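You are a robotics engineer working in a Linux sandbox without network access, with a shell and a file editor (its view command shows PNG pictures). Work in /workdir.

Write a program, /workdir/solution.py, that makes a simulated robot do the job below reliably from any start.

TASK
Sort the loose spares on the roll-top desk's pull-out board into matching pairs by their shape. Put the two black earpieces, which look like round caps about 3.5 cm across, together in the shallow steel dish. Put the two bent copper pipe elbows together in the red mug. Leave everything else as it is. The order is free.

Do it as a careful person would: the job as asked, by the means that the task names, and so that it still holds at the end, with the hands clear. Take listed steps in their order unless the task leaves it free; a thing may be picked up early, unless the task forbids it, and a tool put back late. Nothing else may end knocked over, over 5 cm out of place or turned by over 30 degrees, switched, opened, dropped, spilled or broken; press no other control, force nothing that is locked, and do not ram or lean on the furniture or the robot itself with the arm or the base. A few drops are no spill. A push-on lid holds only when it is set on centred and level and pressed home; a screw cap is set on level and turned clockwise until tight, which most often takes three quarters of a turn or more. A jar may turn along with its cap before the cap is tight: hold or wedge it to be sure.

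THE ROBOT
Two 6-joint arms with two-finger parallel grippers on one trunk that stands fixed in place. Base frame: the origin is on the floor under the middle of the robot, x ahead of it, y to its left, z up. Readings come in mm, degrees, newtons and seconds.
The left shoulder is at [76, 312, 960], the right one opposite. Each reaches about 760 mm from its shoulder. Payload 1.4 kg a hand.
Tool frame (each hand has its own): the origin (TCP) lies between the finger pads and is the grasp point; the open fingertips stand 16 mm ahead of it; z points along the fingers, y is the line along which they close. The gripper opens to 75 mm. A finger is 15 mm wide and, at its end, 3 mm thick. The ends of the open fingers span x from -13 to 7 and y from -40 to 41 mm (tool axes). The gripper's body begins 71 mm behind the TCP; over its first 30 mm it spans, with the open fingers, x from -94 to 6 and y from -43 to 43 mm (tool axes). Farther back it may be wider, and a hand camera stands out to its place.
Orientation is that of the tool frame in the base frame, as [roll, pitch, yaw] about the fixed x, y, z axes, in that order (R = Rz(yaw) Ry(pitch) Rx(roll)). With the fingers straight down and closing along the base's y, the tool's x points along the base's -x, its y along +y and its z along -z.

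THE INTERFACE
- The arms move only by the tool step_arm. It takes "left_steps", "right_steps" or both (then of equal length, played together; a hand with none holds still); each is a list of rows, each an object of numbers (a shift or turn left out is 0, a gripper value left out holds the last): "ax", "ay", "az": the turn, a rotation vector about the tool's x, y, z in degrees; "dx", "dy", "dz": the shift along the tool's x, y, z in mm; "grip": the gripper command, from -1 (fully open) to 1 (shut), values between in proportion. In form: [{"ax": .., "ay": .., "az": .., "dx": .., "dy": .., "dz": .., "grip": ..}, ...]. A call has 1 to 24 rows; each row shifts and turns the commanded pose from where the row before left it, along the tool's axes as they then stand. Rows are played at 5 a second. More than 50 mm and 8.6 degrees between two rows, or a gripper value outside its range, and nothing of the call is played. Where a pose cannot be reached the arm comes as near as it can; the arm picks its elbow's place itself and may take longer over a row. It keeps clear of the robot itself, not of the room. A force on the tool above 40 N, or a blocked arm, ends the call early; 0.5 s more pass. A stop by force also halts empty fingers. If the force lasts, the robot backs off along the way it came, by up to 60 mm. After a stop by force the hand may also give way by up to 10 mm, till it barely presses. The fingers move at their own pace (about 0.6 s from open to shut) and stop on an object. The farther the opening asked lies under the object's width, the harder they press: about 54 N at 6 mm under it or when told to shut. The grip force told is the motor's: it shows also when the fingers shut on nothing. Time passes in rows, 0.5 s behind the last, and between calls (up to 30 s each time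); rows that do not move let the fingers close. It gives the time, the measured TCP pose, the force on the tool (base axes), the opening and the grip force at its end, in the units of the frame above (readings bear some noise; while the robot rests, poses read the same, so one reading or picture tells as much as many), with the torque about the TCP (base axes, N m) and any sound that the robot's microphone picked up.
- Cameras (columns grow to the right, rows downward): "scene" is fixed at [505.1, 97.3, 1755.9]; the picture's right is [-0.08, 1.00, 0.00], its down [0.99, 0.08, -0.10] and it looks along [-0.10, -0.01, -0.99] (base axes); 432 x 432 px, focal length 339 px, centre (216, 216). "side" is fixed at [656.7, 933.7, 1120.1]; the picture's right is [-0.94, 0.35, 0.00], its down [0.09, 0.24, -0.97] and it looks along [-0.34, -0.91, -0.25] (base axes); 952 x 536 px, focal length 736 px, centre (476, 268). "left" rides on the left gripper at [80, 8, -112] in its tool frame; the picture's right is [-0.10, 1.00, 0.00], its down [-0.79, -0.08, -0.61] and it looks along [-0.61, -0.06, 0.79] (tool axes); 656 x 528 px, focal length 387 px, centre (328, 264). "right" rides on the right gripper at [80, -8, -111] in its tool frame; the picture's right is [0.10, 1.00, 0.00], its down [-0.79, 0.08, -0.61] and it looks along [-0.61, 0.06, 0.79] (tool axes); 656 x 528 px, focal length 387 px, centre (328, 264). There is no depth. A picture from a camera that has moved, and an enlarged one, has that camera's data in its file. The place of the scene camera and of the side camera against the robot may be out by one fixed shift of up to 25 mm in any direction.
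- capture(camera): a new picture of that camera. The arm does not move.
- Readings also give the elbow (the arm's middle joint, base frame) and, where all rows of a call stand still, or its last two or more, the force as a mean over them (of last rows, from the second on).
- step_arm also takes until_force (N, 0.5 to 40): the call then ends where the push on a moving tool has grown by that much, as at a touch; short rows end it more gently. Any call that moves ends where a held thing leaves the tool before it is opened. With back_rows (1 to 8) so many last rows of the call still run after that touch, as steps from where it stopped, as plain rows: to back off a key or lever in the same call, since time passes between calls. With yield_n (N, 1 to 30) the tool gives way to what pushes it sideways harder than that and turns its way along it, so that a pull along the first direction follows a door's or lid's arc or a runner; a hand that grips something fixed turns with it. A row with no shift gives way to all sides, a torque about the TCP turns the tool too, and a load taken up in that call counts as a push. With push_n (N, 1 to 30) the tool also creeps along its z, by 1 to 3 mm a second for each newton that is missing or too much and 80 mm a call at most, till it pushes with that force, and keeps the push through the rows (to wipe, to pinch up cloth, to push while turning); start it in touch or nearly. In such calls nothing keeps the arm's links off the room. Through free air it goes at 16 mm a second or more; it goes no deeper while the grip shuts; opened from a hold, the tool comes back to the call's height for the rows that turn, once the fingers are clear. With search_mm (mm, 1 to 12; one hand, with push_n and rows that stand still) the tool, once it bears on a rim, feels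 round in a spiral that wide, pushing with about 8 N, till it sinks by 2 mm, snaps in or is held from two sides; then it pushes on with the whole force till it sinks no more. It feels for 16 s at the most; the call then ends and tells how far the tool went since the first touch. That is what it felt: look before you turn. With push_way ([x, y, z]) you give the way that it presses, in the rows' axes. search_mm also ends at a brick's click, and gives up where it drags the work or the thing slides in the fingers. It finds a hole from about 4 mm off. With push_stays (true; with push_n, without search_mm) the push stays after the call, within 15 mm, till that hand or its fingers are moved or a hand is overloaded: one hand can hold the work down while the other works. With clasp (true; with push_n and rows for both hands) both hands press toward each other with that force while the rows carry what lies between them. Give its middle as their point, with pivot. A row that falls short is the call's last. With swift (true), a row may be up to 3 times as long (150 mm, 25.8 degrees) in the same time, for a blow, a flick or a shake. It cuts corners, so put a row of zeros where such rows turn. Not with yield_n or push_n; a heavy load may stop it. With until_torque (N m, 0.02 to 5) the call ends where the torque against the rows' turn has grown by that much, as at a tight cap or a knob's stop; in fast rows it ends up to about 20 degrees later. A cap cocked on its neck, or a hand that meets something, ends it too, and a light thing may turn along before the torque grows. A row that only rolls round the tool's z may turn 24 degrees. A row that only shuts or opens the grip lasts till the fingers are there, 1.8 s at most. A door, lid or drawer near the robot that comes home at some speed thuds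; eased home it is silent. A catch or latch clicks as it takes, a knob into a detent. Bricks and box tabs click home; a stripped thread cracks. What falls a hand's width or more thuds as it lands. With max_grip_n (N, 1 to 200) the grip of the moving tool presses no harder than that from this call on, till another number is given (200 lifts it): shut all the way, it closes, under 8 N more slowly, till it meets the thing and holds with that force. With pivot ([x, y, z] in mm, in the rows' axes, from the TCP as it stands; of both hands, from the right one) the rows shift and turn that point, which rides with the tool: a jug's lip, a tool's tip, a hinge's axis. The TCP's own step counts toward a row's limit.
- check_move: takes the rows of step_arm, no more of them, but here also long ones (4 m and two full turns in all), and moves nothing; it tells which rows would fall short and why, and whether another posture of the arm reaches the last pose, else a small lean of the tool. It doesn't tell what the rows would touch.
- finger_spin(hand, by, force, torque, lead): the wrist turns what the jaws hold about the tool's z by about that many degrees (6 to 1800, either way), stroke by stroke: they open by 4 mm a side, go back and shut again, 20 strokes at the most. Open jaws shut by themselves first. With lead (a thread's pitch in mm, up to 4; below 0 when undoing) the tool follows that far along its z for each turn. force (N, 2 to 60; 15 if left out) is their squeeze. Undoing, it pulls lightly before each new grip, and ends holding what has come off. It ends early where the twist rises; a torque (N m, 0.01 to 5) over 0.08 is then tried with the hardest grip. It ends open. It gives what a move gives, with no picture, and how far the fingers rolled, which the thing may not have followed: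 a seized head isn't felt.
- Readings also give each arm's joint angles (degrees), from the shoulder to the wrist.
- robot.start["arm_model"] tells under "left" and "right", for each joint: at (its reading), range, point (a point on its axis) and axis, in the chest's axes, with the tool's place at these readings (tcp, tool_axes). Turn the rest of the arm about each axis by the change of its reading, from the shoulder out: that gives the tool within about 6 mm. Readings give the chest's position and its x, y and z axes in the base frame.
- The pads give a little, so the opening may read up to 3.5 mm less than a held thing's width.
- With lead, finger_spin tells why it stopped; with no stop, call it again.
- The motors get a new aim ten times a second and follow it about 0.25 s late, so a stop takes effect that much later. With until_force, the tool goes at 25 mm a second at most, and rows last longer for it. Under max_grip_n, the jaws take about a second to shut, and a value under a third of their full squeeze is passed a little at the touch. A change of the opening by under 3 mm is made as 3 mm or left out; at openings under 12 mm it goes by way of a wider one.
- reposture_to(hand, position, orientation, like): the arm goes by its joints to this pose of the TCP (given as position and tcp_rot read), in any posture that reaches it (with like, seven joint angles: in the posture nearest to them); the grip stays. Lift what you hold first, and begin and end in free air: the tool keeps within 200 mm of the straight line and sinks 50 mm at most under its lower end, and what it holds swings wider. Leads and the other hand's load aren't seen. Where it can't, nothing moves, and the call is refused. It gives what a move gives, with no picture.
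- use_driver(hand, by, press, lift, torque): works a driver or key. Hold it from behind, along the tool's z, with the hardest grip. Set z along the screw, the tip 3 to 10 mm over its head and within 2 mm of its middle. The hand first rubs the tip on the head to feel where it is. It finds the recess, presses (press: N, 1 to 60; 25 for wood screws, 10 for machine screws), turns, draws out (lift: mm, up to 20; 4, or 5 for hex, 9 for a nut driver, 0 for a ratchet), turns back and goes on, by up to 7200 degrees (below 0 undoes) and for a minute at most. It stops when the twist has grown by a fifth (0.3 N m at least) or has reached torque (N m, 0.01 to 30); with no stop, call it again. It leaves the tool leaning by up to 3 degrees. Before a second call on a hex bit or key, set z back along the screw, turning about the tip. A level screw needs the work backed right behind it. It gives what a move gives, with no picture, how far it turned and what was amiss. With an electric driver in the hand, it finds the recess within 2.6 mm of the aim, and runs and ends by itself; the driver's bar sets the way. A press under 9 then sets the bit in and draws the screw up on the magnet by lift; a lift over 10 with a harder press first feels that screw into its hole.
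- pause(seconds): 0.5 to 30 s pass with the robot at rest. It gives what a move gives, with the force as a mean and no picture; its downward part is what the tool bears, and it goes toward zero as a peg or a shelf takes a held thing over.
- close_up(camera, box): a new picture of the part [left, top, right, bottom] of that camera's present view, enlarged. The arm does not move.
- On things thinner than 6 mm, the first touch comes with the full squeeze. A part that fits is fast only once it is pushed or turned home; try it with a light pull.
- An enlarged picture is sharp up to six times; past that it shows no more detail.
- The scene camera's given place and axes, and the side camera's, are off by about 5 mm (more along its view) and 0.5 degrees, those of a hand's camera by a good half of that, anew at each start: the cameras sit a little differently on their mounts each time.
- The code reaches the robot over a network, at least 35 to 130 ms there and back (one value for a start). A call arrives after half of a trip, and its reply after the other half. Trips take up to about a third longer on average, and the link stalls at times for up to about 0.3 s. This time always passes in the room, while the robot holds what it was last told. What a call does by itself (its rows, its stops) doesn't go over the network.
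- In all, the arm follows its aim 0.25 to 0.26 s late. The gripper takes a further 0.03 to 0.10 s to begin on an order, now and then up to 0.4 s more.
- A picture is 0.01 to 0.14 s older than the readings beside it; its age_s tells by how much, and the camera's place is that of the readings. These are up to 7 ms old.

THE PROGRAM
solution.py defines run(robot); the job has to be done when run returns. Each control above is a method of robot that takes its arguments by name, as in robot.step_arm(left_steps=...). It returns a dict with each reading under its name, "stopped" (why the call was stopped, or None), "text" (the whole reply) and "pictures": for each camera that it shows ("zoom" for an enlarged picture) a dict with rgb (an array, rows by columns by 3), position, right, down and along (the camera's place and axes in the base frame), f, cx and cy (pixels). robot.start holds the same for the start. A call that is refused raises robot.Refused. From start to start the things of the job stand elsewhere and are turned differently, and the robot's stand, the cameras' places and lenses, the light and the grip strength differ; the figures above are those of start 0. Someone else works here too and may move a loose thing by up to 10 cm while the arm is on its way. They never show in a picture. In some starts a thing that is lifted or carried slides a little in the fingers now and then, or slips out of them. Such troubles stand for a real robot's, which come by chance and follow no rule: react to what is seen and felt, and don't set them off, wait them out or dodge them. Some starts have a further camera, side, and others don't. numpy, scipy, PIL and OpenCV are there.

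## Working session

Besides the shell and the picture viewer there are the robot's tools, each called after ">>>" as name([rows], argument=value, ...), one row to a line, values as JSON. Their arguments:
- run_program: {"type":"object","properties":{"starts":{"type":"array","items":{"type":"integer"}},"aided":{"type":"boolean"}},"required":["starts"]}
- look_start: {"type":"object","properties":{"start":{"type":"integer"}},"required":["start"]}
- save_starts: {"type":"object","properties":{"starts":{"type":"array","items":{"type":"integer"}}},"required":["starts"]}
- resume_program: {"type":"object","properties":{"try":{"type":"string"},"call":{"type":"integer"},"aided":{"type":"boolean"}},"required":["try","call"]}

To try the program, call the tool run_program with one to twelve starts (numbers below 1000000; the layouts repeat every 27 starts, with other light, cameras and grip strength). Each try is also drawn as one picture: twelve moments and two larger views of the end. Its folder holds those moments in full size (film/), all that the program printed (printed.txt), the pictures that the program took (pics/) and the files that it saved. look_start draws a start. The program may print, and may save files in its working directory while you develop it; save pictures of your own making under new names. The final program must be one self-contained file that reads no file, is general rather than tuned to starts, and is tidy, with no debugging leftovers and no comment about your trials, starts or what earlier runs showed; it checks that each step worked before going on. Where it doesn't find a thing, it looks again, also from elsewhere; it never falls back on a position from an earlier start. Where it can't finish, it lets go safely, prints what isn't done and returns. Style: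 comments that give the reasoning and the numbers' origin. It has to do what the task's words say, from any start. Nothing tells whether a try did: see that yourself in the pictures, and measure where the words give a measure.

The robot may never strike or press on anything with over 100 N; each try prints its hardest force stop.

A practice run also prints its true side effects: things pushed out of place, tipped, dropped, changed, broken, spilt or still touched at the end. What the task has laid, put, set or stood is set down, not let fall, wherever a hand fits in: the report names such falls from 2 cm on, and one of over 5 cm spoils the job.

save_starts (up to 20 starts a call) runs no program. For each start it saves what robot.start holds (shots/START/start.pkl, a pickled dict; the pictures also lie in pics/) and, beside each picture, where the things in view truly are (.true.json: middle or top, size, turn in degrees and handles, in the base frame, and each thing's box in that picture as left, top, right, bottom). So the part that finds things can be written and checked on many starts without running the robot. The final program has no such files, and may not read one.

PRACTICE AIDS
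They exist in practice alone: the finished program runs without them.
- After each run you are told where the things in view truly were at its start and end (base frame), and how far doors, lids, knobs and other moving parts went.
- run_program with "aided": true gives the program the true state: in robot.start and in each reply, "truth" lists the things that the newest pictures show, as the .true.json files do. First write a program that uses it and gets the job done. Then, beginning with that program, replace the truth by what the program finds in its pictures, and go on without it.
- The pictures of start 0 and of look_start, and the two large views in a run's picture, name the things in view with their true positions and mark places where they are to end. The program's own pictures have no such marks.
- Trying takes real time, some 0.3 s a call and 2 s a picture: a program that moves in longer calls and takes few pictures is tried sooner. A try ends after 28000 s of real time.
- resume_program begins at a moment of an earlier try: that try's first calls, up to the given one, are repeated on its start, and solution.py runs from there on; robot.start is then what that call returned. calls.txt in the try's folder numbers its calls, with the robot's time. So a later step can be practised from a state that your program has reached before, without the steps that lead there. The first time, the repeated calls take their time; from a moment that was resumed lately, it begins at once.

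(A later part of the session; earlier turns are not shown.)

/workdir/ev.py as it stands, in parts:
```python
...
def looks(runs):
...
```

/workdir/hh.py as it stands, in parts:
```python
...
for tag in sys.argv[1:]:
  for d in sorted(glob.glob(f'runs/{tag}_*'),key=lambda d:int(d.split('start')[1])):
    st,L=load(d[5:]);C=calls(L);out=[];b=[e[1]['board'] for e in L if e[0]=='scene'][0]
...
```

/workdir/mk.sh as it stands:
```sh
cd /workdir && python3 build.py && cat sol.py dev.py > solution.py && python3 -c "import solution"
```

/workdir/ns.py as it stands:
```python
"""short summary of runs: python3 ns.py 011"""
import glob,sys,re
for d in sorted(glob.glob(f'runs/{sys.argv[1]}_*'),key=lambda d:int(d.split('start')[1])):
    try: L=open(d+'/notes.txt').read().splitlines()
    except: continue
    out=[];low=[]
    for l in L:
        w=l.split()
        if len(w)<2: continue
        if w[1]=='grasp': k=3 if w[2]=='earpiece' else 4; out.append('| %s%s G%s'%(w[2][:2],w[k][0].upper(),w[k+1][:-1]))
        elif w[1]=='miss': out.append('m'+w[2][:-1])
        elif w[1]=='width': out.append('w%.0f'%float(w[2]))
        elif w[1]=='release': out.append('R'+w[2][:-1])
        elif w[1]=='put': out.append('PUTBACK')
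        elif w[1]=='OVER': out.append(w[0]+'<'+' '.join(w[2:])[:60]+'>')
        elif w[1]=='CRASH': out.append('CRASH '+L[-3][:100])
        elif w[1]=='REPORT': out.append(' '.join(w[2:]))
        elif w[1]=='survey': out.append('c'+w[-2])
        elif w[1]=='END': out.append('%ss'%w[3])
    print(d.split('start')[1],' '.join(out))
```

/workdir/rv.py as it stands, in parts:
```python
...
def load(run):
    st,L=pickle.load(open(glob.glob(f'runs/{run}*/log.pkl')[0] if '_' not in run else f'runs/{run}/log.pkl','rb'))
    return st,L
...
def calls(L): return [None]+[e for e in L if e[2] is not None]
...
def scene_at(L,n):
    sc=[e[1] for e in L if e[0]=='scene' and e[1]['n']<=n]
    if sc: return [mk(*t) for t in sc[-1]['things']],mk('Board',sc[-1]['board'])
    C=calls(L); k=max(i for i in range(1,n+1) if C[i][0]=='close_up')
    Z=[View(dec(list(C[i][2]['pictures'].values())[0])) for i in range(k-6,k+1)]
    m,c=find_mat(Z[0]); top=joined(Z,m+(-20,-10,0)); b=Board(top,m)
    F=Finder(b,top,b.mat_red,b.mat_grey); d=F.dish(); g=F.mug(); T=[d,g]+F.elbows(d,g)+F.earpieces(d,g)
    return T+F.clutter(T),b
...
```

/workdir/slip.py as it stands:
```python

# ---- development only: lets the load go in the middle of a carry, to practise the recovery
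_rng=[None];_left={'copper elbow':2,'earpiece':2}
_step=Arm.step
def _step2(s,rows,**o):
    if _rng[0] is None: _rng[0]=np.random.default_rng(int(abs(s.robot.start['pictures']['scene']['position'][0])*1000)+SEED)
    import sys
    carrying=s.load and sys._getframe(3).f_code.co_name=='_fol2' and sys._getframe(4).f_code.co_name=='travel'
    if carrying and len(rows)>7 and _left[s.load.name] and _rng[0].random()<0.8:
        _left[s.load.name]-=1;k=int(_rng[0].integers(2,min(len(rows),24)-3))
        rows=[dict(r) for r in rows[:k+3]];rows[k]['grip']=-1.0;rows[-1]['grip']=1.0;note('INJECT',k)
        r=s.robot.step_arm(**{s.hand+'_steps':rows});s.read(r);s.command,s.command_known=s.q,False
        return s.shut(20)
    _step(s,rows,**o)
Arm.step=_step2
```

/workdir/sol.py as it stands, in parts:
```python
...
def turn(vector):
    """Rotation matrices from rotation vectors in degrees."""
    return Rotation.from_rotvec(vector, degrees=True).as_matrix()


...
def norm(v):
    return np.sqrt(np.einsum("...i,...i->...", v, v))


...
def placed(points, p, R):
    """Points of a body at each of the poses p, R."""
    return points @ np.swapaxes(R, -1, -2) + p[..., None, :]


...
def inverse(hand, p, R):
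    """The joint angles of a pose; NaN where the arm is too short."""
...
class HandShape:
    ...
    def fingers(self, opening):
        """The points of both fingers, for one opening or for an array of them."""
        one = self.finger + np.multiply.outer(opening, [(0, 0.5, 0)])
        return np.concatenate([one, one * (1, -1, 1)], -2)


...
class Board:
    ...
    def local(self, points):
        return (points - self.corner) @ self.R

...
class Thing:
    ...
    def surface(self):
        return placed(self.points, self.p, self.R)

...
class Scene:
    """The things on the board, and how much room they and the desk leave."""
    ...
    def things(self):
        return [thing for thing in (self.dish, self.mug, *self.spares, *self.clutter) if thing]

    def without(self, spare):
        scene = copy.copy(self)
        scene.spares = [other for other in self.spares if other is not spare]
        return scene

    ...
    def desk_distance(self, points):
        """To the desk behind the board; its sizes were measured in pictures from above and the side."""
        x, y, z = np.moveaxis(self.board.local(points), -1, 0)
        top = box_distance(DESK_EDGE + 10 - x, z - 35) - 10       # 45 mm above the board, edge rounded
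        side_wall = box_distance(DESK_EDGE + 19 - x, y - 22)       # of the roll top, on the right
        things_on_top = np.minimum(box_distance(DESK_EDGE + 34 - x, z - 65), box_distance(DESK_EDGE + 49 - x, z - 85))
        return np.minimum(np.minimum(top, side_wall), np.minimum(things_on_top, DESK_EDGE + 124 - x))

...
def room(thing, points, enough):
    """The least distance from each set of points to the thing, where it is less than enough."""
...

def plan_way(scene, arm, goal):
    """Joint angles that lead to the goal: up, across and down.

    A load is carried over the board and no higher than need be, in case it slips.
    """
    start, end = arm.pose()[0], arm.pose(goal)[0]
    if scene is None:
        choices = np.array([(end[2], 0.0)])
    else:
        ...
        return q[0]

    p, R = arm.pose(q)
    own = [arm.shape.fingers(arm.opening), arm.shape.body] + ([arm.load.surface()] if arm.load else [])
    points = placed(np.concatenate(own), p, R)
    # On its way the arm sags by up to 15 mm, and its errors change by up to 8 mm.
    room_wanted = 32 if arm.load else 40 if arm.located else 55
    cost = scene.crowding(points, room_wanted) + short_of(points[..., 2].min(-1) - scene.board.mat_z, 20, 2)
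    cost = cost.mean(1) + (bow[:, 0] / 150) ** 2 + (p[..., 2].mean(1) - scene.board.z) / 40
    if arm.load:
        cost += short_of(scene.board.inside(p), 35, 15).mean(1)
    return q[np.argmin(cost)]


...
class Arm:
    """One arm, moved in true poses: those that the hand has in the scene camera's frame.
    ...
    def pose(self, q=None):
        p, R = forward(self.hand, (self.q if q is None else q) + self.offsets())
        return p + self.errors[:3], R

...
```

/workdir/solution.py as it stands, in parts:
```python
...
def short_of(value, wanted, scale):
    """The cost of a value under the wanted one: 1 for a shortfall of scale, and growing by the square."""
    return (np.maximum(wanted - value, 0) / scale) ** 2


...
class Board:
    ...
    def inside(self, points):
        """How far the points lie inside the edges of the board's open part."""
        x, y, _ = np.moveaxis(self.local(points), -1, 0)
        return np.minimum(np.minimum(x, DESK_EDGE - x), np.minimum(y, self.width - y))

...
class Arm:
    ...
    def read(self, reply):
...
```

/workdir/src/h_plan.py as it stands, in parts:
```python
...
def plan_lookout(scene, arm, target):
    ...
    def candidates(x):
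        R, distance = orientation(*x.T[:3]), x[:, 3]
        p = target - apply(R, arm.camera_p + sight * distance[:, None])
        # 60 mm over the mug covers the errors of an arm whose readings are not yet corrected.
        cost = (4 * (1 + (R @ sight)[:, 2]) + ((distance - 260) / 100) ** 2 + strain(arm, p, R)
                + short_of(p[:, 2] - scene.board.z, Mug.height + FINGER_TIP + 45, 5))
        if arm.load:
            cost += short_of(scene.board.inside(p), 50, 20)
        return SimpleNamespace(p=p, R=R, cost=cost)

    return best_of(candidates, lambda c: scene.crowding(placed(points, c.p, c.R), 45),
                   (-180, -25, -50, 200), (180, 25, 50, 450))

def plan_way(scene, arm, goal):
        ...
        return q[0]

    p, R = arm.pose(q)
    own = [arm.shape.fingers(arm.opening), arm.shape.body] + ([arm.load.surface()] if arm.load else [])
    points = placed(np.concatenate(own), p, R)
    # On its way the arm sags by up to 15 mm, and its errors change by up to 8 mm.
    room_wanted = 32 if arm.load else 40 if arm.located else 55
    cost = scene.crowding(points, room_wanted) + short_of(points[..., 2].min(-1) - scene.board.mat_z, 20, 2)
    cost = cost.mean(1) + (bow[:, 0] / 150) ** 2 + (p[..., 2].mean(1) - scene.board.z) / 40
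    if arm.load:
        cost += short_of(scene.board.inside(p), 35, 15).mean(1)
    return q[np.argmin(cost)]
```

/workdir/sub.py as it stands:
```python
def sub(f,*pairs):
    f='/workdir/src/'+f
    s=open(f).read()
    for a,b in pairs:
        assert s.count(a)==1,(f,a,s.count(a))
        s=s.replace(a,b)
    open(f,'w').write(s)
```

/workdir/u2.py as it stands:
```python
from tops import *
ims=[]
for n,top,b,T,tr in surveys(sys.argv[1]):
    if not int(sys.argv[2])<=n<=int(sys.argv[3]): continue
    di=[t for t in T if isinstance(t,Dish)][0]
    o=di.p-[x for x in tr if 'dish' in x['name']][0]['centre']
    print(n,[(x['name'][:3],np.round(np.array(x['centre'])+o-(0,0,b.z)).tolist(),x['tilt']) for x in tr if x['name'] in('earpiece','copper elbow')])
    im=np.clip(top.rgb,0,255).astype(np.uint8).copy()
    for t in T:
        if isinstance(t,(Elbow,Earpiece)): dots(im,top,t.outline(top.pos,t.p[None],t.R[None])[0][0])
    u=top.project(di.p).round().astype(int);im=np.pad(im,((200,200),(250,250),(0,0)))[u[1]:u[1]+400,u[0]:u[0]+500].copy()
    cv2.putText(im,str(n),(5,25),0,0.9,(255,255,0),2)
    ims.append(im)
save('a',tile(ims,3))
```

```bash
cd /workdir && cat way.py | head -40; cat > hh2.py <<'E'
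from rv import *
np.set_printoptions(precision=0,suppress=True,linewidth=200)
run,n=sys.argv[1],int(sys.argv[2])
st,L=load(run);C=calls(L);T,b=scene_at(L,n)
a=[e[1] for e in L if e[0]=='look' and e[1]['n']==n][0];p,R=a['pose']
print([(t.name,b.local(t.p)) for t in T if not isinstance(t,Clutter)],b.width)
print(C[n-1][2][a['hand']+'_joint angles'])
for i in range(n+1,n+3):
    for k,r in enumerate(C[i][1].get(a['hand']+'_steps',[])):
        p=p+R@[r.get(k,0) for k in('dx','dy','dz')];R=R@turn([r.get(k,0) for k in('ax','ay','az')])
        if k%3==0: print(b.local(p),(R[:,2]*100),(R[:,0]*100))
    print(C[i][2].get(a['hand']+'_joint angles'))
E
python3 hh2.py 014_start52 60; python3 hh2.py 015_start0 175
```

```text
"""clearance along the commanded rows of a call"""
from rv import *
np.set_printoptions(precision=0,suppress=True,linewidth=200)
def rows_of(L,n):
    C=calls(L);c,kw,r=C[n];h='left' if 'left_steps' in kw else 'right'
    k=[e[1] for e in L if e[0]=='look' and e[1]['n']<n and e[1]['hand']==h][-1]
    fo=[e[1] for e in L if e[0]=='follow' and e[1]['n']==n][0]
    p,R=forward(h,fo['command']);P=[(p,R)]
    for s in kw[h+'_steps'][::-1]:
        R=R@turn([s['ax'],s['ay'],s['az']]).T;p=p-R@[s['dx'],s['dy'],s['dz']];P.append((p,R))
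    r0=C[k['n']-1][2];Rr=Rotation.from_euler('xyz',r0[h+'_tcp_rot'],degrees=True).as_matrix();pr=np.array(r0[h+'_position'])
    dR=Rr.T@k['pose'][1];dp=k['pose'][0]-pr
    return h,k,[(p+dp,R@dR) for p,R in P[::-1]]
if __name__=='__main__':
    st,L=load(sys.argv[1]);n=int(sys.argv[2]);h,k,P=rows_of(L,n);T,b=scene_at(L,n);mug=[t for t in T if isinstance(t,Mug)][0];print('mug',mug.p,mug.yaw,'at',k['pose'][0])
    sh=HandShape(h,5.0)
    for p,R in P:
        parts=dict(f=sh.fingers(k['opening']),b=sh.body)
        if k['load']: parts['l']=placed((Elbow if 'elbow' in k['load'][0] else Earpiece).points,k['load'][1],k['load'][2])
        print(p,Rotation.from_matrix(R).as_euler('xyz',degrees=True),{a:(round(float(mug.distance(placed(v,p,R)).min())),v[np.argmin(mug.distance(placed(v,p,R)))].round().tolist()) for a,v in parts.items()})
[('steel dish', array([128., 216.,  45.])), ('red mug', array([67., 74., 96.])), ('copper elbow', array([231.,  34.,   9.])), ('earpiece', array([249., 354.,  16.])), ('earpiece', array([238., 311.,  16.]))] 454.9948413575731
[25.1, 70.7, 0.0, 40.7, 59.4, 101.7, -109.0]
[207.  48.  47.] [ 19. -13. -97.] [ 62. -76.  22.]
[206.  47.  88.] [ 22. -12. -97.] [ 61. -76.  23.]
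[208.  47. 135.] [ 26. -10. -96.] [ 60. -76.  25.]
[205.  49. 182.] [ 32.  -5. -95.] [ 55. -80.  23.]
[199.  51. 228.] [ 39.   1. -92.] [ 48. -86.  19.]
[183.  50. 256.] [ 43.   9. -90.] [ 34. -94.   7.]
[152.  56. 257.] [ 43.  22. -87.] [ 11. -98. -20.]
[121.  61. 258.] [ 44.  34. -83.] [-14. -89. -44.]
[22.3, 19.3, 0.0, 82.8, 42.6, 76.4, -41.8]
[ 89.  67. 258.] [ 44.  45. -77.] [-37. -69. -62.]
[ 74.  70. 218.] [ 38.  48. -79.] [-52. -60. -61.]
[ 65.  71. 173.] [ 31.  47. -83.] [-62. -56. -55.]
[20.2, 23.4, 0.0, 96.6, 32.6, 69.5, -23.4]
[('steel dish', array([126., 217.,  45.])), ('red mug', array([58., 72., 96.])), ('earpiece', array([247., 355.,  16.])), ('earpiece', array([165., 309.,  16.]))] 454.9948413575731
[14.5, 67.4, 0.0, 41.4, 70.0, 88.5, 106.8]
[162. 308.  63.] [  -0.   -2. -100.] [   4. -100.    2.]
[159. 309. 104.] [   2.   -3. -100.] [   4. -100.    4.]
[158. 303. 150.] [   7.   -5. -100.] [   2. -100.    6.]
[155. 295. 196.] [ 14.  -8. -99.] [  -1. -100.    8.]
[136. 265. 206.] [ 14.  -9. -99.] [-11. -99.   8.]
[110. 226. 206.] [ 12. -11. -99.] [-25. -97.   8.]
[101. 216. 166.] [  6.  -9. -99.] [-28. -96.   7.]
[ 95. 210. 121.] [   0.   -6. -100.] [-30. -95.   5.]
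[26.4, 59.9, 0.0, 46.8, 71.3, 87.6, 99.3]
[ 95. 211.  80.] [  -3.   -3. -100.] [-29. -95.   4.]
[26.4, 62.1, 0.0, 46.1, 70.2, 87.6, 99.1]
```

```bash
cd /workdir && cat > hh3.py <<'E'
from rv import *
import sol,inspect
src=inspect.getsource(sol.plan_way)
new=src.replace('def plan_way','def plan_way2').replace('''cost = cost.mean(1) + ''','''lengths = norm(np.gradient(p, axis=1)) + 2
    lengths[:, [0,-1]] /= 2
    cost = (cost * lengths).sum(1) / 300 + ''')
exec(new,vars(sol))
def clear(sc,arm,q):
    qq=np.column_stack([np.interp(np.linspace(0,30,121),np.arange(31),a) for a in q.T]);p,R=arm.pose(qq)
    own=[arm.shape.fingers(arm.opening),arm.shape.body]+([arm.load.surface()] if arm.load else []);P=placed(np.concatenate(own),p,R)
    d=np.min([sc.desk_distance(P).min(-1)]+[room(t,P,60) for t in sc.things()],0)
    mid=(norm((p-p[0])[:,:2])>25)&(norm((p-p[-1])[:,:2])>25)
    return (p[:,2].max()-sc.board.z,d[mid].min() if mid.any() else 60,d.min()-min(d[0],d[-1]))
out=[]
for tag in sys.argv[1:]:
  for d in sorted(glob.glob(f'runs/{tag}_*')):
    st,L=load(d[5:]);looks=[e[1] for e in L if e[0]=='look']
    class Rb: start=st
    for a,c in zip(looks,looks[1:]):
        if a['hand']==c['hand'] and norm(a['pose'][0]-c['pose'][0])>50 and c['n']-a['n']<5 and bool(a['load'])==bool(c['load']):
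            arm=Arm(Rb,a['hand']);arm.q=inverse(a['hand'],*a['pose']);goal=inverse(a['hand'],*c['pose']);arm.opening=c['opening'];arm.located=True
            if np.isnan([arm.q,goal]).any(): continue
            T,b=scene_at(L,a['n']);sc=Scene(b);sc.dish,sc.mug=T[:2];sc.spares=[t for t in T if isinstance(t,(Elbow,Earpiece))];sc.clutter=[t for t in T if isinstance(t,Clutter)]
            if a['load']:
                t=(Elbow if 'elbow' in a['load'][0] else Earpiece)(a['load'][1]);t.R=a['load'][2];arm.load=t
                sc=sc.without(min(sc.spares,key=lambda s:norm((s.p-a['pose'][0])[:2])))
            out.append((bool(a['load']),*clear(sc,arm,sol.plan_way(sc,arm,goal)),*clear(sc,arm,sol.plan_way2(sc,arm,goal))))
out=np.array(out);np.set_printoptions(precision=0,suppress=True)
for k in (0,1): print(k,(out[:,0]==k).sum(),'\n',np.percentile(out[out[:,0]==k,1:],[0,3,10,50,90,100],axis=0))
E
time python3 hh3.py 013 014
```

```text
0 113 
 [[140.  39. -16. 140.  17. -16.]
 [150.  40. -13. 150.  38. -13.]
 [155.  42.  -9. 155.  41.  -9.]
 [160.  58.   0. 159.  52.   0.]
 [260.  60.   0. 176.  60.   0.]
 [260.  60.   0. 260.  60.   0.]]
1 93 
 [[100.  25. -10. 100.  26. -10.]
 [100.  28.  -8. 100.  29.  -7.]
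 [100.  31.  -0. 100.  31.  -0.]
 [160.  40.   0. 160.  39.   0.]
 [210.  60.   0. 180.  46.   0.]
 [260.  60.   0. 210.  60.   0.]]
real	3m12.963s
user	3m4.401s
sys	0m8.679s
```

```bash
cd /workdir && python3 - <<'E'
from sub import sub
sub('h_plan.py',
('''    cost = cost.mean(1) + (bow[:, 0] / 150) ** 2 + (p[..., 2].mean(1) - scene.board.z) / 40
    if arm.load:
        cost += short_of(scene.board.inside(p), 35, 15).mean(1)
    return q[np.argmin(cost)]
''','''    if arm.load:
        # Counted by the length of the way, or else a high one would seem to leave its crowded ends sooner.
        lengths = (norm(np.gradient(p, axis=1)) + 2) * np.where(t % 1, 1, 0.5)
        cost = cost * lengths / 10 + short_of(scene.board.inside(p), 35, 15)
    return q[np.argmin(cost.mean(1) + (bow[:, 0] / 150) ** 2 + (p[..., 2].mean(1) - scene.board.z) / 40)]
'''))
E
sh mk.sh; python3 - <<'E'
import re
s=open('/workdir/slip.py').read()
s=s.replace("_left={'copper elbow':2,'earpiece':2}","_left={'copper elbow':1,'earpiece':1}").replace("<0.8:","<0.6:")
open('/workdir/slip.py','w').write(s)
E
(echo 'SEED=1'; cat slip.py) >> solution.py; python3 -c "import solution"
```

```text
(no output)
```

>>> run_program(starts=[1,3,7,9,10,12,17,18,21,24,26,36], aided=true)

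```text
start 1: the program ran to its end; ended at 274 s after 131 calls; force stops 0; side effects: none; picture: runs/016_start1/film.png
truly, at the start (base frame, mm): earpiece middle [597.0, 220.0, 750.0], turned -150.0 degrees; steel parts dish middle [475.0, 82.0, 759.0], turned 180.0 degrees; earpiece middle [585.0, 177.0, 751.0], turned -150.0 degrees; copper elbow middle [503.0, 283.0, 744.0], turned -160.0 degrees; mug middle [445.0, -80.0, 783.0], turned -90.0 degrees; copper elbow middle [580.0, -67.0, 744.0], turned -50.0 degrees; black desk chair backrest middle [157.0, 705.0, 742.0], turned to -0.0 degrees (shut 0.0, open 18.0); work mat middle [520.0, 105.0, 736.0], turned -179.0 degrees
truly, at the end (base frame, mm): earpiece middle [503.0, 64.0, 764.0], turned -114.0 degrees; steel parts dish middle [476.0, 82.0, 759.0], turned 180.0 degrees; earpiece middle [453.0, 97.0, 765.0], turned -67.0 degrees; copper elbow middle [448.0, -62.0, 753.0], turned 136.0 degrees; mug middle [445.0, -80.0, 783.0], turned -90.0 degrees; copper elbow middle [441.0, -61.0, 771.0], turned 38.0 degrees; case opener middle [511.0, 217.0, 747.0], turned 155.0 degrees
truly, parts that move: black desk chair backrest turns from 0 (shut) to 18 (open) degrees: -0 at the start, -0 to -0 on the way, -0 at the end; roll-top desk right writing board slides from 0 (shut) to 320 (open) mm: 300 at the start, 299.8 to 300 on the way, 299.8 at the end
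Done: earpieces in the dish, elbows in the mug.

start 3: the program ran to its end; ended at 327 s after 156 calls; force stops 0; side effects: earpiece was let fall 4 cm into its place; picture: runs/016_start3/film.png
truly, at the start (base frame, mm): earpiece middle [696.0, 120.0, 750.0], turned -150.0 degrees; steel parts dish middle [575.0, -18.0, 759.0], turned 180.0 degrees; earpiece middle [685.0, 77.0, 751.0], turned -150.0 degrees; copper elbow middle [540.0, 176.0, 744.0], turned -95.0 degrees; mug middle [498.0, -171.0, 783.0], turned -102.0 degrees; copper elbow middle [625.0, -176.0, 744.0], turned 155.0 degrees; black desk chair backrest middle [257.0, 605.0, 742.0], turned to -0.0 degrees (shut 0.0, open 18.0)
truly, at the end (base frame, mm): earpiece middle [587.0, -12.0, 764.0], turned 176.0 degrees; steel parts dish middle [576.0, -18.0, 759.0], turned 180.0 degrees; earpiece middle [546.0, -17.0, 765.0], turned -99.0 degrees; copper elbow middle [498.0, -157.0, 752.0], turned 102.0 degrees; mug middle [498.0, -171.0, 783.0], turned -102.0 degrees; copper elbow middle [497.0, -152.0, 771.0], turned 7.0 degrees; black desk chair backrest middle [257.0, 605.0, 742.0], turned to -0.0 degrees (shut 0.0, open 18.0)
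truly, parts that move: black desk chair backrest turns from 0 (shut) to 18 (open) degrees: -0 at the start, -0 to -0 on the way, -0 at the end; roll-top desk right writing board slides from 0 (shut) to 320 (open) mm: 300 at the start, 299.9 to 300 on the way, 299.9 at the end
Trying again: the copper elbow slipped out.
Trying again: the earpiece slipped out.
Done: earpieces in the dish, elbows in the mug.

start 7: the program ran to its end; ended at 345 s after 162 calls; force stops 0; side effects: earpiece was let fall 4 cm into its place; picture: runs/016_start7/film.png
truly, at the start (base frame, mm): earpiece middle [696.0, 170.0, 750.0], turned -150.0 degrees; steel parts dish middle [575.0, 33.0, 759.0], turned 180.0 degrees; earpiece middle [685.0, 127.0, 751.0], turned -150.0 degrees; copper elbow middle [498.0, 238.0, 744.0], turned 53.0 degrees; mug middle [545.0, -129.0, 783.0], turned -90.0 degrees; copper elbow middle [695.0, -110.0, 744.0], turned -45.0 degrees; case opener middle [610.0, 167.0, 747.0], turned 155.0 degrees
truly, at the end (base frame, mm): earpiece middle [550.0, 20.0, 764.0], turned 164.0 degrees; steel parts dish middle [576.0, 32.0, 759.0], turned 180.0 degrees; earpiece middle [600.0, 31.0, 765.0], turned -152.0 degrees; copper elbow middle [544.0, -123.0, 763.0], turned -36.0 degrees; mug middle [546.0, -130.0, 783.0], turned -90.0 degrees; copper elbow middle [550.0, -108.0, 780.0], turned 43.0 degrees; black desk chair backrest middle [257.0, 655.0, 742.0], turned to -0.0 degrees (shut 0.0, open 18.0)
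truly, parts that move: black desk chair backrest turns from 0 (shut) to 18 (open) degrees: -0 at the start, -0 to -0 on the way, -0 at the end; roll-top desk right writing board slides from 0 (shut) to 320 (open) mm: 300 at the start, 299.6 to 300 on the way, 299.6 at the end
Trying again: the copper elbow slipped out.
Trying again: the earpiece has slid in the fingers.
Trying again: the earpiece slipped out.
Done: earpieces in the dish, elbows in the mug.

start 9: the program ran to its end; ended at 329 s after 165 calls; force stops 0; side effects: none; picture: runs/016_start9/film.png
truly, at the start (base frame, mm): earpiece middle [696.0, 270.0, 750.0], turned -150.0 degrees; steel parts dish middle [575.0, 133.0, 759.0], turned 180.0 degrees; earpiece middle [685.0, 227.0, 751.0], turned -150.0 degrees; copper elbow middle [556.0, 347.0, 744.0], turned -83.0 degrees; mug middle [521.0, -3.0, 785.0], turned -177.0 degrees; copper elbow middle [695.0, -23.0, 744.0], turned -38.0 degrees; case opener middle [610.0, 267.0, 747.0], turned 155.0 degrees; work mat middle [620.0, 155.0, 736.0], turned -179.0 degrees
truly, at the end (base frame, mm): earpiece middle [549.0, 123.0, 764.0], turned 158.0 degrees; steel parts dish middle [576.0, 132.0, 759.0], turned 180.0 degrees; earpiece middle [584.0, 158.0, 765.0], turned -113.0 degrees; copper elbow middle [542.0, -5.0, 753.0], turned 124.0 degrees; mug middle [522.0, -4.0, 785.0], turned -177.0 degrees; copper elbow middle [537.0, -1.0, 771.0], turned -15.0 degrees
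truly, parts that move: roll-top desk right writing board slides from 0 (shut) to 320 (open) mm: 300 at the start, 299.8 to 300 on the way, 299.8 at the end
Trying again: the earpiece slipped out.
Done: earpieces in the dish, elbows in the mug.

start 10: the program ran to its end; ended at 274 s after 139 calls; force stops 0; side effects: ear piece b was dropped, not set down; earpiece was let fall 5 cm into its place; picture: runs/016_start10/film.png
truly, at the start (base frame, mm): earpiece middle [697.0, 220.0, 750.0], turned -150.0 degrees; steel parts dish middle [575.0, 82.0, 759.0], turned 180.0 degrees; earpiece middle [685.0, 177.0, 751.0], turned -150.0 degrees; copper elbow middle [497.0, 276.0, 744.0], turned -17.0 degrees; mug middle [545.0, -80.0, 783.0], turned -90.0 degrees; copper elbow middle [654.0, -102.0, 744.0], turned -102.0 degrees; case opener middle [610.0, 217.0, 747.0], turned 155.0 degrees; work mat middle [620.0, 105.0, 736.0], turned -179.0 degrees
truly, at the end (base frame, mm): earpiece middle [606.0, 91.0, 764.0], turned -76.0 degrees; steel parts dish middle [575.0, 82.0, 759.0], turned 180.0 degrees; earpiece middle [551.0, 60.0, 768.0], turned 161.0 degrees; copper elbow middle [529.0, -56.0, 764.0], turned -109.0 degrees; mug middle [545.0, -80.0, 783.0], turned -90.0 degrees; copper elbow middle [551.0, -73.0, 762.0], turned -117.0 degrees
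truly, parts that move: roll-top desk right writing board slides from 0 (shut) to 320 (open) mm: 300 at the start, 299.9 to 300 on the way, 299.9 at the end
Trying again: the earpiece slipped out.
Done: earpieces in the dish, elbows in the mug.

start 12: the program ran to its end; ended at 337 s after 161 calls; force stops 0; side effects: ear piece b was dropped, not set down; earpiece was let fall 6 cm into its place; picture: runs/016_start12/film.png
truly, at the start (base frame, mm): earpiece middle [646.0, 170.0, 750.0], turned -150.0 degrees; steel parts dish middle [525.0, 33.0, 759.0], turned 180.0 degrees; earpiece middle [635.0, 127.0, 751.0], turned -150.0 degrees; copper elbow middle [505.0, 251.0, 744.0], turned -141.0 degrees; mug middle [467.0, -128.0, 783.0], turned -114.0 degrees; copper elbow middle [612.0, -164.0, 744.0], turned 102.0 degrees; black desk chair backrest middle [207.0, 655.0, 742.0], turned to -0.0 degrees (shut 0.0, open 18.0)
truly, at the end (base frame, mm): earpiece middle [543.0, 9.0, 764.0], turned -157.0 degrees; steel parts dish middle [525.0, 32.0, 759.0], turned 180.0 degrees; earpiece middle [551.0, 72.0, 769.0], turned 136.0 degrees; copper elbow middle [470.0, -106.0, 753.0], turned 49.0 degrees; mug middle [467.0, -128.0, 783.0], turned -114.0 degrees; copper elbow middle [469.0, -116.0, 766.0], turned 19.0 degrees; black desk chair backrest middle [207.0, 655.0, 742.0], turned to -0.0 degrees (shut 0.0, open 18.0)
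truly, parts that move: black desk chair backrest turns from 0 (shut) to 18 (open) degrees: -0 at the start, -0 to -0 on the way, -0 at the end; roll-top desk right writing board slides from 0 (shut) to 320 (open) mm: 300 at the start, 300 to 300.1 on the way, 300 at the end
Trying again: the copper elbow slipped out.
Trying again: the earpiece is not where it was.
Trying again: the earpiece slipped out.
Done: earpieces in the dish, elbows in the mug.

start 17: the program ran to its end; ended at 343 s after 152 calls; force stops 0; side effects: none; picture: runs/016_start17/film.png
truly, at the start (base frame, mm): earpiece middle [647.0, 170.0, 750.0], turned -150.0 degrees; steel parts dish middle [525.0, 32.0, 759.0], turned 180.0 degrees; earpiece middle [635.0, 127.0, 751.0], turned -150.0 degrees; copper elbow middle [470.0, 249.0, 744.0], turned -115.0 degrees; mug middle [495.0, -130.0, 783.0], turned -90.0 degrees; copper elbow middle [595.0, -130.0, 744.0], turned -116.0 degrees; case opener middle [560.0, 167.0, 747.0], turned 155.0 degrees; work mat middle [570.0, 55.0, 736.0], turned -179.0 degrees
truly, at the end (base frame, mm): earpiece middle [522.0, 60.0, 764.0], turned -154.0 degrees; steel parts dish middle [525.0, 32.0, 759.0], turned 180.0 degrees; earpiece middle [516.0, 5.0, 765.0], turned -149.0 degrees; copper elbow middle [492.0, -113.0, 753.0], turned 172.0 degrees; mug middle [495.0, -130.0, 783.0], turned -90.0 degrees; copper elbow middle [498.0, -117.0, 770.0], turned 160.0 degrees; black desk chair backrest middle [207.0, 655.0, 742.0], turned to -0.0 degrees (shut 0.0, open 18.0)
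truly, parts that move: black desk chair backrest turns from 0 (shut) to 18 (open) degrees: -0 at the start, -0 to -0 on the way, -0 at the end; roll-top desk right writing board slides from 0 (shut) to 320 (open) mm: 300 at the start, 300 to 300 on the way, 300 at the end
Trying again: the earpiece slipped out.
Done: earpieces in the dish, elbows in the mug.

start 18: the program ran to its end; ended at 361 s after 172 calls; force stops 0; side effects: none; picture: runs/016_start18/film.png
truly, at the start (base frame, mm): earpiece middle [646.0, 220.0, 750.0], turned -150.0 degrees; steel parts dish middle [525.0, 83.0, 759.0], turned 180.0 degrees; earpiece middle [635.0, 177.0, 751.0], turned -150.0 degrees; copper elbow middle [553.0, 284.0, 744.0], turned -160.0 degrees; mug middle [495.0, -79.0, 783.0], turned -90.0 degrees; copper elbow middle [630.0, -66.0, 744.0], turned -50.0 degrees; case opener middle [560.0, 217.0, 747.0], turned 155.0 degrees; work mat middle [570.0, 105.0, 736.0], turned -179.0 degrees
truly, at the end (base frame, mm): earpiece middle [546.0, 64.0, 764.0], turned -146.0 degrees; steel parts dish middle [526.0, 82.0, 759.0], turned 180.0 degrees; earpiece middle [526.0, 111.0, 765.0], turned -150.0 degrees; copper elbow middle [498.0, -64.0, 753.0], turned -60.0 degrees; mug middle [495.0, -80.0, 783.0], turned -90.0 degrees; copper elbow middle [498.0, -53.0, 780.0], turned 74.0 degrees; case opener middle [561.0, 217.0, 747.0], turned 155.0 degrees
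truly, parts that move: roll-top desk right writing board slides from 0 (shut) to 320 (open) mm: 300 at the start, 299.7 to 300 on the way, 299.7 at the end
Trying again: the copper elbow slipped out.
Trying again: the copper elbow is not where it was.
Done: earpieces in the dish, elbows in the mug.

start 21: the program ran to its end; ended at 542 s after 223 calls; force stops 0; side effects: elbow on the floor; picture: runs/016_start21/film.png
truly, at the start (base frame, mm): earpiece middle [596.0, 220.0, 750.0], turned -150.0 degrees; steel parts dish middle [475.0, 83.0, 759.0], turned 180.0 degrees; earpiece middle [585.0, 177.0, 751.0], turned -150.0 degrees; copper elbow middle [422.0, 299.0, 744.0], turned 88.0 degrees; mug middle [445.0, -79.0, 783.0], turned -90.0 degrees; copper elbow middle [527.0, -74.0, 744.0], turned -161.0 degrees; black desk chair backrest middle [157.0, 705.0, 742.0], turned to -0.0 degrees (shut 0.0, open 18.0); work mat middle [520.0, 105.0, 736.0], turned -179.0 degrees
truly, at the end (base frame, mm): earpiece middle [490.0, 61.0, 764.0], turned 169.0 degrees; steel parts dish middle [475.0, 82.0, 759.0], turned -180.0 degrees; earpiece middle [481.0, 112.0, 768.0], turned -104.0 degrees; copper elbow middle [424.0, 375.0, 9.0], turned -138.0 degrees; mug middle [445.0, -80.0, 783.0], turned -90.0 degrees; copper elbow middle [460.0, -55.0, 764.0], turned -75.0 degrees; case opener middle [510.0, 218.0, 747.0], turned 156.0 degrees
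truly, parts that move: black desk chair backrest turns from 0 (shut) to 18 (open) degrees: -0 at the start, -0 to -0 on the way, -0 at the end; roll-top desk right writing board slides from 0 (shut) to 320 (open) mm: 300 at the start, 299.9 to 300 on the way, 299.9 at the end; roll-top desk right top drawer slides from 0 (shut) to 400 (open) mm: 0 at the start, 0 to 0 on the way, 0 at the end
Trying again: the copper elbow slipped out.
Trying again: the earpiece slipped out.
Trying again: the fingers did not close on the earpiece as planned.
Trying again: the fingers did not close on the earpiece as planned.
Trying again: the fingers did not close on the earpiece as planned.
Not done: one copper elbow is seen neither in the red mug nor on the board.

start 24: the program ran to its end; ended at 324 s after 153 calls; force stops 0; side effects: ear piece b was dropped, not set down; earpiece was let fall 6 cm into its place; picture: runs/016_start24/film.png
truly, at the start (base frame, mm): earpiece middle [646.0, 170.0, 750.0], turned -150.0 degrees; steel parts dish middle [525.0, 33.0, 759.0], turned 180.0 degrees; earpiece middle [635.0, 127.0, 751.0], turned -150.0 degrees; copper elbow middle [517.0, 253.0, 744.0], turned 20.0 degrees; mug middle [514.0, -133.0, 783.0], turned -84.0 degrees; copper elbow middle [641.0, -144.0, 744.0], turned 102.0 degrees; black desk chair backrest middle [207.0, 655.0, 742.0], turned to -0.0 degrees (shut 0.0, open 18.0)
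truly, at the end (base frame, mm): earpiece middle [548.0, 16.0, 764.0], turned -149.0 degrees; steel parts dish middle [525.0, 32.0, 759.0], turned 180.0 degrees; earpiece middle [503.0, 71.0, 765.0], turned -84.0 degrees; copper elbow middle [513.0, -117.0, 753.0], turned -115.0 degrees; mug middle [514.0, -134.0, 783.0], turned -84.0 degrees; copper elbow middle [504.0, -124.0, 770.0], turned 69.0 degrees; black desk chair backrest middle [207.0, 655.0, 742.0], turned to -0.0 degrees (shut 0.0, open 18.0)
truly, parts that move: black desk chair backrest turns from 0 (shut) to 18 (open) degrees: -0 at the start, -0 to -0 on the way, -0 at the end; roll-top desk right writing board slides from 0 (shut) to 320 (open) mm: 300 at the start, 299.9 to 300 on the way, 299.9 at the end; roll-top desk right top drawer slides from 0 (shut) to 400 (open) mm: 0 at the start, 0 to 0 on the way, 0 at the end
Trying again: the copper elbow slipped out.
Trying again: the earpiece slipped out.
Done: earpieces in the dish, elbows in the mug.

start 26: the program ran to its end; ended at 377 s after 165 calls; force stops 0; side effects: elbow on the floor; picture: runs/016_start26/film.png
truly, at the start (base frame, mm): earpiece middle [746.0, 170.0, 750.0], turned -150.0 degrees; steel parts dish middle [625.0, 33.0, 759.0], turned 180.0 degrees; earpiece middle [735.0, 127.0, 751.0], turned -150.0 degrees; copper elbow middle [631.0, 245.0, 744.0], turned -103.0 degrees; mug middle [562.0, -125.0, 783.0], turned -78.0 degrees; copper elbow middle [747.0, -137.0, 744.0], turned 25.0 degrees
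truly, at the end (base frame, mm): earpiece middle [619.0, 62.0, 764.0], turned -99.0 degrees; steel parts dish middle [626.0, 32.0, 759.0], turned -180.0 degrees; earpiece middle [647.0, 12.0, 765.0], turned -137.0 degrees; copper elbow middle [226.0, 715.0, 19.0], turned -64.0 degrees; mug middle [562.0, -125.0, 783.0], turned -78.0 degrees; copper elbow middle [559.0, -122.0, 752.0], turned 131.0 degrees; black desk chair backrest middle [307.0, 655.0, 742.0], turned to -0.0 degrees (shut 0.0, open 18.0)
truly, parts that move: black desk chair backrest turns from 0 (shut) to 18 (open) degrees: -0 at the start, -0 to -0 on the way, -0 at the end; roll-top desk right writing board slides from 0 (shut) to 320 (open) mm: 300 at the start, 299.9 to 300 on the way, 299.9 at the end; roll-top desk right top drawer slides from 0 (shut) to 400 (open) mm: 0 at the start, 0 to 0 on the way, 0 at the end
Trying again: the copper elbow slipped out.
Not done: one copper elbow is seen neither in the red mug nor on the board.

start 36: the program ran to its end; ended at 413 s after 184 calls; force stops 0; side effects: none; picture: runs/016_start36/film.png
truly, at the start (base frame, mm): earpiece middle [697.0, 270.0, 750.0], turned -150.0 degrees; steel parts dish middle [575.0, 132.0, 759.0], turned 180.0 degrees; earpiece middle [685.0, 227.0, 751.0], turned -150.0 degrees; copper elbow middle [556.0, 347.0, 744.0], turned -83.0 degrees; mug middle [521.0, -4.0, 785.0], turned -177.0 degrees; copper elbow middle [695.0, -24.0, 744.0], turned -38.0 degrees; case opener middle [610.0, 267.0, 747.0], turned 155.0 degrees; work mat middle [620.0, 155.0, 736.0], turned -179.0 degrees
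truly, at the end (base frame, mm): earpiece middle [602.0, 132.0, 764.0], turned -149.0 degrees; steel parts dish middle [576.0, 132.0, 759.0], turned 180.0 degrees; earpiece middle [566.0, 106.0, 765.0], turned -171.0 degrees; copper elbow middle [533.0, -3.0, 753.0], turned -155.0 degrees; mug middle [522.0, -4.0, 785.0], turned -177.0 degrees; copper elbow middle [545.0, -3.0, 764.0], turned -75.0 degrees
truly, parts that move: roll-top desk right writing board slides from 0 (shut) to 320 (open) mm: 300 at the start, 299.6 to 300 on the way, 299.6 at the end
Trying again: the copper elbow slipped out.
Trying again: the earpiece slipped out.
Done: earpieces in the dish, elbows in the mug.
```

```bash
cd /workdir && python3 ns.py 016 | cut -c1-700; python3 u2.py 016_start21 90 200
```

```text
1 c8 | coL G0.0 m1.1 w17 R1.5 m2.1 c789 | coL G0.8 m2.1 w17 R1.0 m1.5 c1217 | eaL G0.6 m2.4 w34 R0.0 m1.8 c1239 | eaL G2.8 m2.3 w33 R0.0 m0.9 c1238 [] 859s
3 c8 | coL G0.0 m1.5 w17 R1.6 [27]<the copper elbow slipped out> c7 | coL G0.0 m3.4 w17 R1.4 m1.2 c69 | coR G0.5 m2.1 w17 R1.6 m1.5 c523 | eaL G2.9 m2.2 w32 R0.0 [111]<the earpiece slipped out> c525 | eaL G1.6 m2.5 w35 R0.3 m4.4 c527 [] 1051s
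7 c7 | coL G0.0 m0.4 w17 R1.2 [28]<the copper elbow slipped out> c7 | coR G0.6 m3.0 w17 R0.5 m1.5 c598 | coR G4.4 m4.0 w39 R4.0 m0.9 c1203 | eaL G2.8 m3.9 w34 R0.0 [125]<the earpiece has slid in the fingers> [126]<the earpiece slipped out> c1213 | eaL G3.8 m2.1 w34 R0.2 m0.9 c1220 [] 1080s
9 c0 | coL G0.0 m1.7 w17 R1.6 m1.3 c776 | coL G5.9 m6.2 w17 R0.9 m2.3 c1147 | eaL G2.4 m3.4 w34 R0.0 m2.1 c1147 | eaL G3.3 m1.7 w34 R0.0 [123]<the earpiece slipped out> c1147 | eaL G0.4 m4.3 w32 R0.0 m2.1 c1149 [] 1024s
10 c5 | coL G0.0 m1.4 w17 R1.6 m1.0 c495 | coR G3.1 m2.8 w17 R3.4 m2.4 c1014 | eaL G2.9 m4.5 w34 R0.0 [103]<the earpiece slipped out> c1021 | eaL G3.2 m2.4 w34 R0.0 m1.4 c1019 [] 874s
12 c7 | coL G0.0 m0.8 w17 R1.5 [27]<the copper elbow slipped out> c7 | coL G0.3 m1.7 w17 R2.4 m1.7 c345 | coR G0.5 m1.4 w17 R1.6 m0.8 c947 | eaL G0.7 [97]<the earpiece is not where it was> c941 | eaL G1.0 m2.2 w36 R0.0 [120]<the earpiece slipped out> c946 | eaL G2.9 m3.2 w32 R0.0 m1.5 c942 [] 1056s
17 c6 | coL G0.0 m1.5 w17 R1.4 m1.3 c780 | coR G0.7 m1.0 w17 R2.2 m2.1 c1164 | eaL G1.1 m2.1 w34 R0.0 m1.5 c1166 | eaL G3.0 m2.1 w33 R0.0 [117]<the earpiece slipped out> c1167 | eaL G0.3 m1.4 w32 R0.0 m1.2 c1163 [] 1043s
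18 c0 | coL G0.0 m1.5 w17 R1.2 [26]<the copper elbow slipped out> c0 | coL G0.6 m1.2 w17 R2.5 m2.2 c795 | coL G1.2 [67]<the copper elbow is not where it was> c796 | coL G1.2 m5.7 w17 R1.3 m2.0 c1347 | eaL G2.1 m2.9 w34 R0.0 m0.9 c1346 | eaL G4.0 m2.8 w33 R0.0 m1.5 c1350 [] 1138s
21 c2 | coL G0.0 m0.7 w17 R1.6 [27]<the copper elbow slipped out> c1 | coR G0.0 m0.5 w17 R1.4 m2.3 c385 | eaL G0.4 m1.6 w34 R0.0 [79]<the earpiece slipped out> c378 | eaL G0.2 m0.9 w25 [98]<the fingers did not close on the earpiece as planned> c385 | eaL G2.1 m1.7 w34 R0.0 m1.7 c382 | eaL G3.1 m2.4 w25 [141]<the fingers did not close on the earpiece as planned> c383 | eaL G2.8 m1.8 w25 [158]<the fingers did not close on the earpiece as planned> c385 | eaL G3.6 m1.8 w32 R0.0 m0.5 c384 ['one copper elbow is seen neither in the red mug nor on the board'] 1537s
24 c10 | coL G0.0 m0.7 w17 R1.7 [28]<the copper elbow slipped out> c10 | coL G0.0 m2.3 w17 R1.4 m1.3 c410 | coR G5.8 m2.0 w38 R4.3 m0.9 c741 | eaL G0.9 m2.2 w34 R0.0 [113]<the earpiece slipped out> c738 | eaL G1.8 m2.9 w33 R0.0 m2.4 c737 [] 1064s
26 c0 | coL G0.5 m1.9 w17 R3.4 [28]<the copper elbow slipped out> c0 | coR G1.5 m2.2 w17 R0.6 m1.5 c672 | eaL G6.6 m5.4 w34 R0.0 m4.0 c670 | eaL G6.7 m3.4 w33 R0.0 m1.6 c677 ['one copper elbow is seen neither in the red mug nor on the board'] 1118s
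36 c0 | coL G0.0 m1.4 w17 R1.4 [29]<the copper elbow slipped out> c0 | coL G0.0 m1.0 w17 R1.4 m2.0 c643 | coR G5.4 m2.2 w38 R4.3 m2.0 c1029 | eaL G3.1 m2.1 w34 R0.0 [116]<the earpiece slipped out> c1027 | eaL G4.4 m7.4 w34 R1.4 m1.8 c1029 | eaL G5.1 m2.3 w42 R0.0 m2.4 c1035 [] 1245s
106 [('ear', [603.0, 224.0, 36.0], 0), ('ear', [588.0, 125.0, 40.0], 105), ('cop', [430.0, 379.0, -705.0], 180), ('cop', [466.0, -51.0, 50.0], 91)]
132 [('ear', [497.0, 65.0, 50.0], 0), ('ear', [588.0, 125.0, 40.0], 105), ('cop', [430.0, 379.0, -705.0], 180), ('cop', [466.0, -51.0, 50.0], 91)]
149 [('ear', [497.0, 65.0, 50.0], 0), ('ear', [585.0, 126.0, 40.0], 105), ('cop', [430.0, 379.0, -705.0], 180), ('cop', [466.0, -51.0, 50.0], 91)]
166 [('ear', [497.0, 65.0, 50.0], 0), ('ear', [583.0, 125.0, 40.0], 105), ('cop', [430.0, 379.0, -705.0], 180), ('cop', [466.0, -51.0, 50.0], 91)]
194 [('ear', [496.0, 65.0, 50.0], 0), ('ear', [487.0, 116.0, 54.0], 105), ('cop', [430.0, 379.0, -705.0], 180), ('cop', [466.0, -51.0, 50.0], 91)]
```

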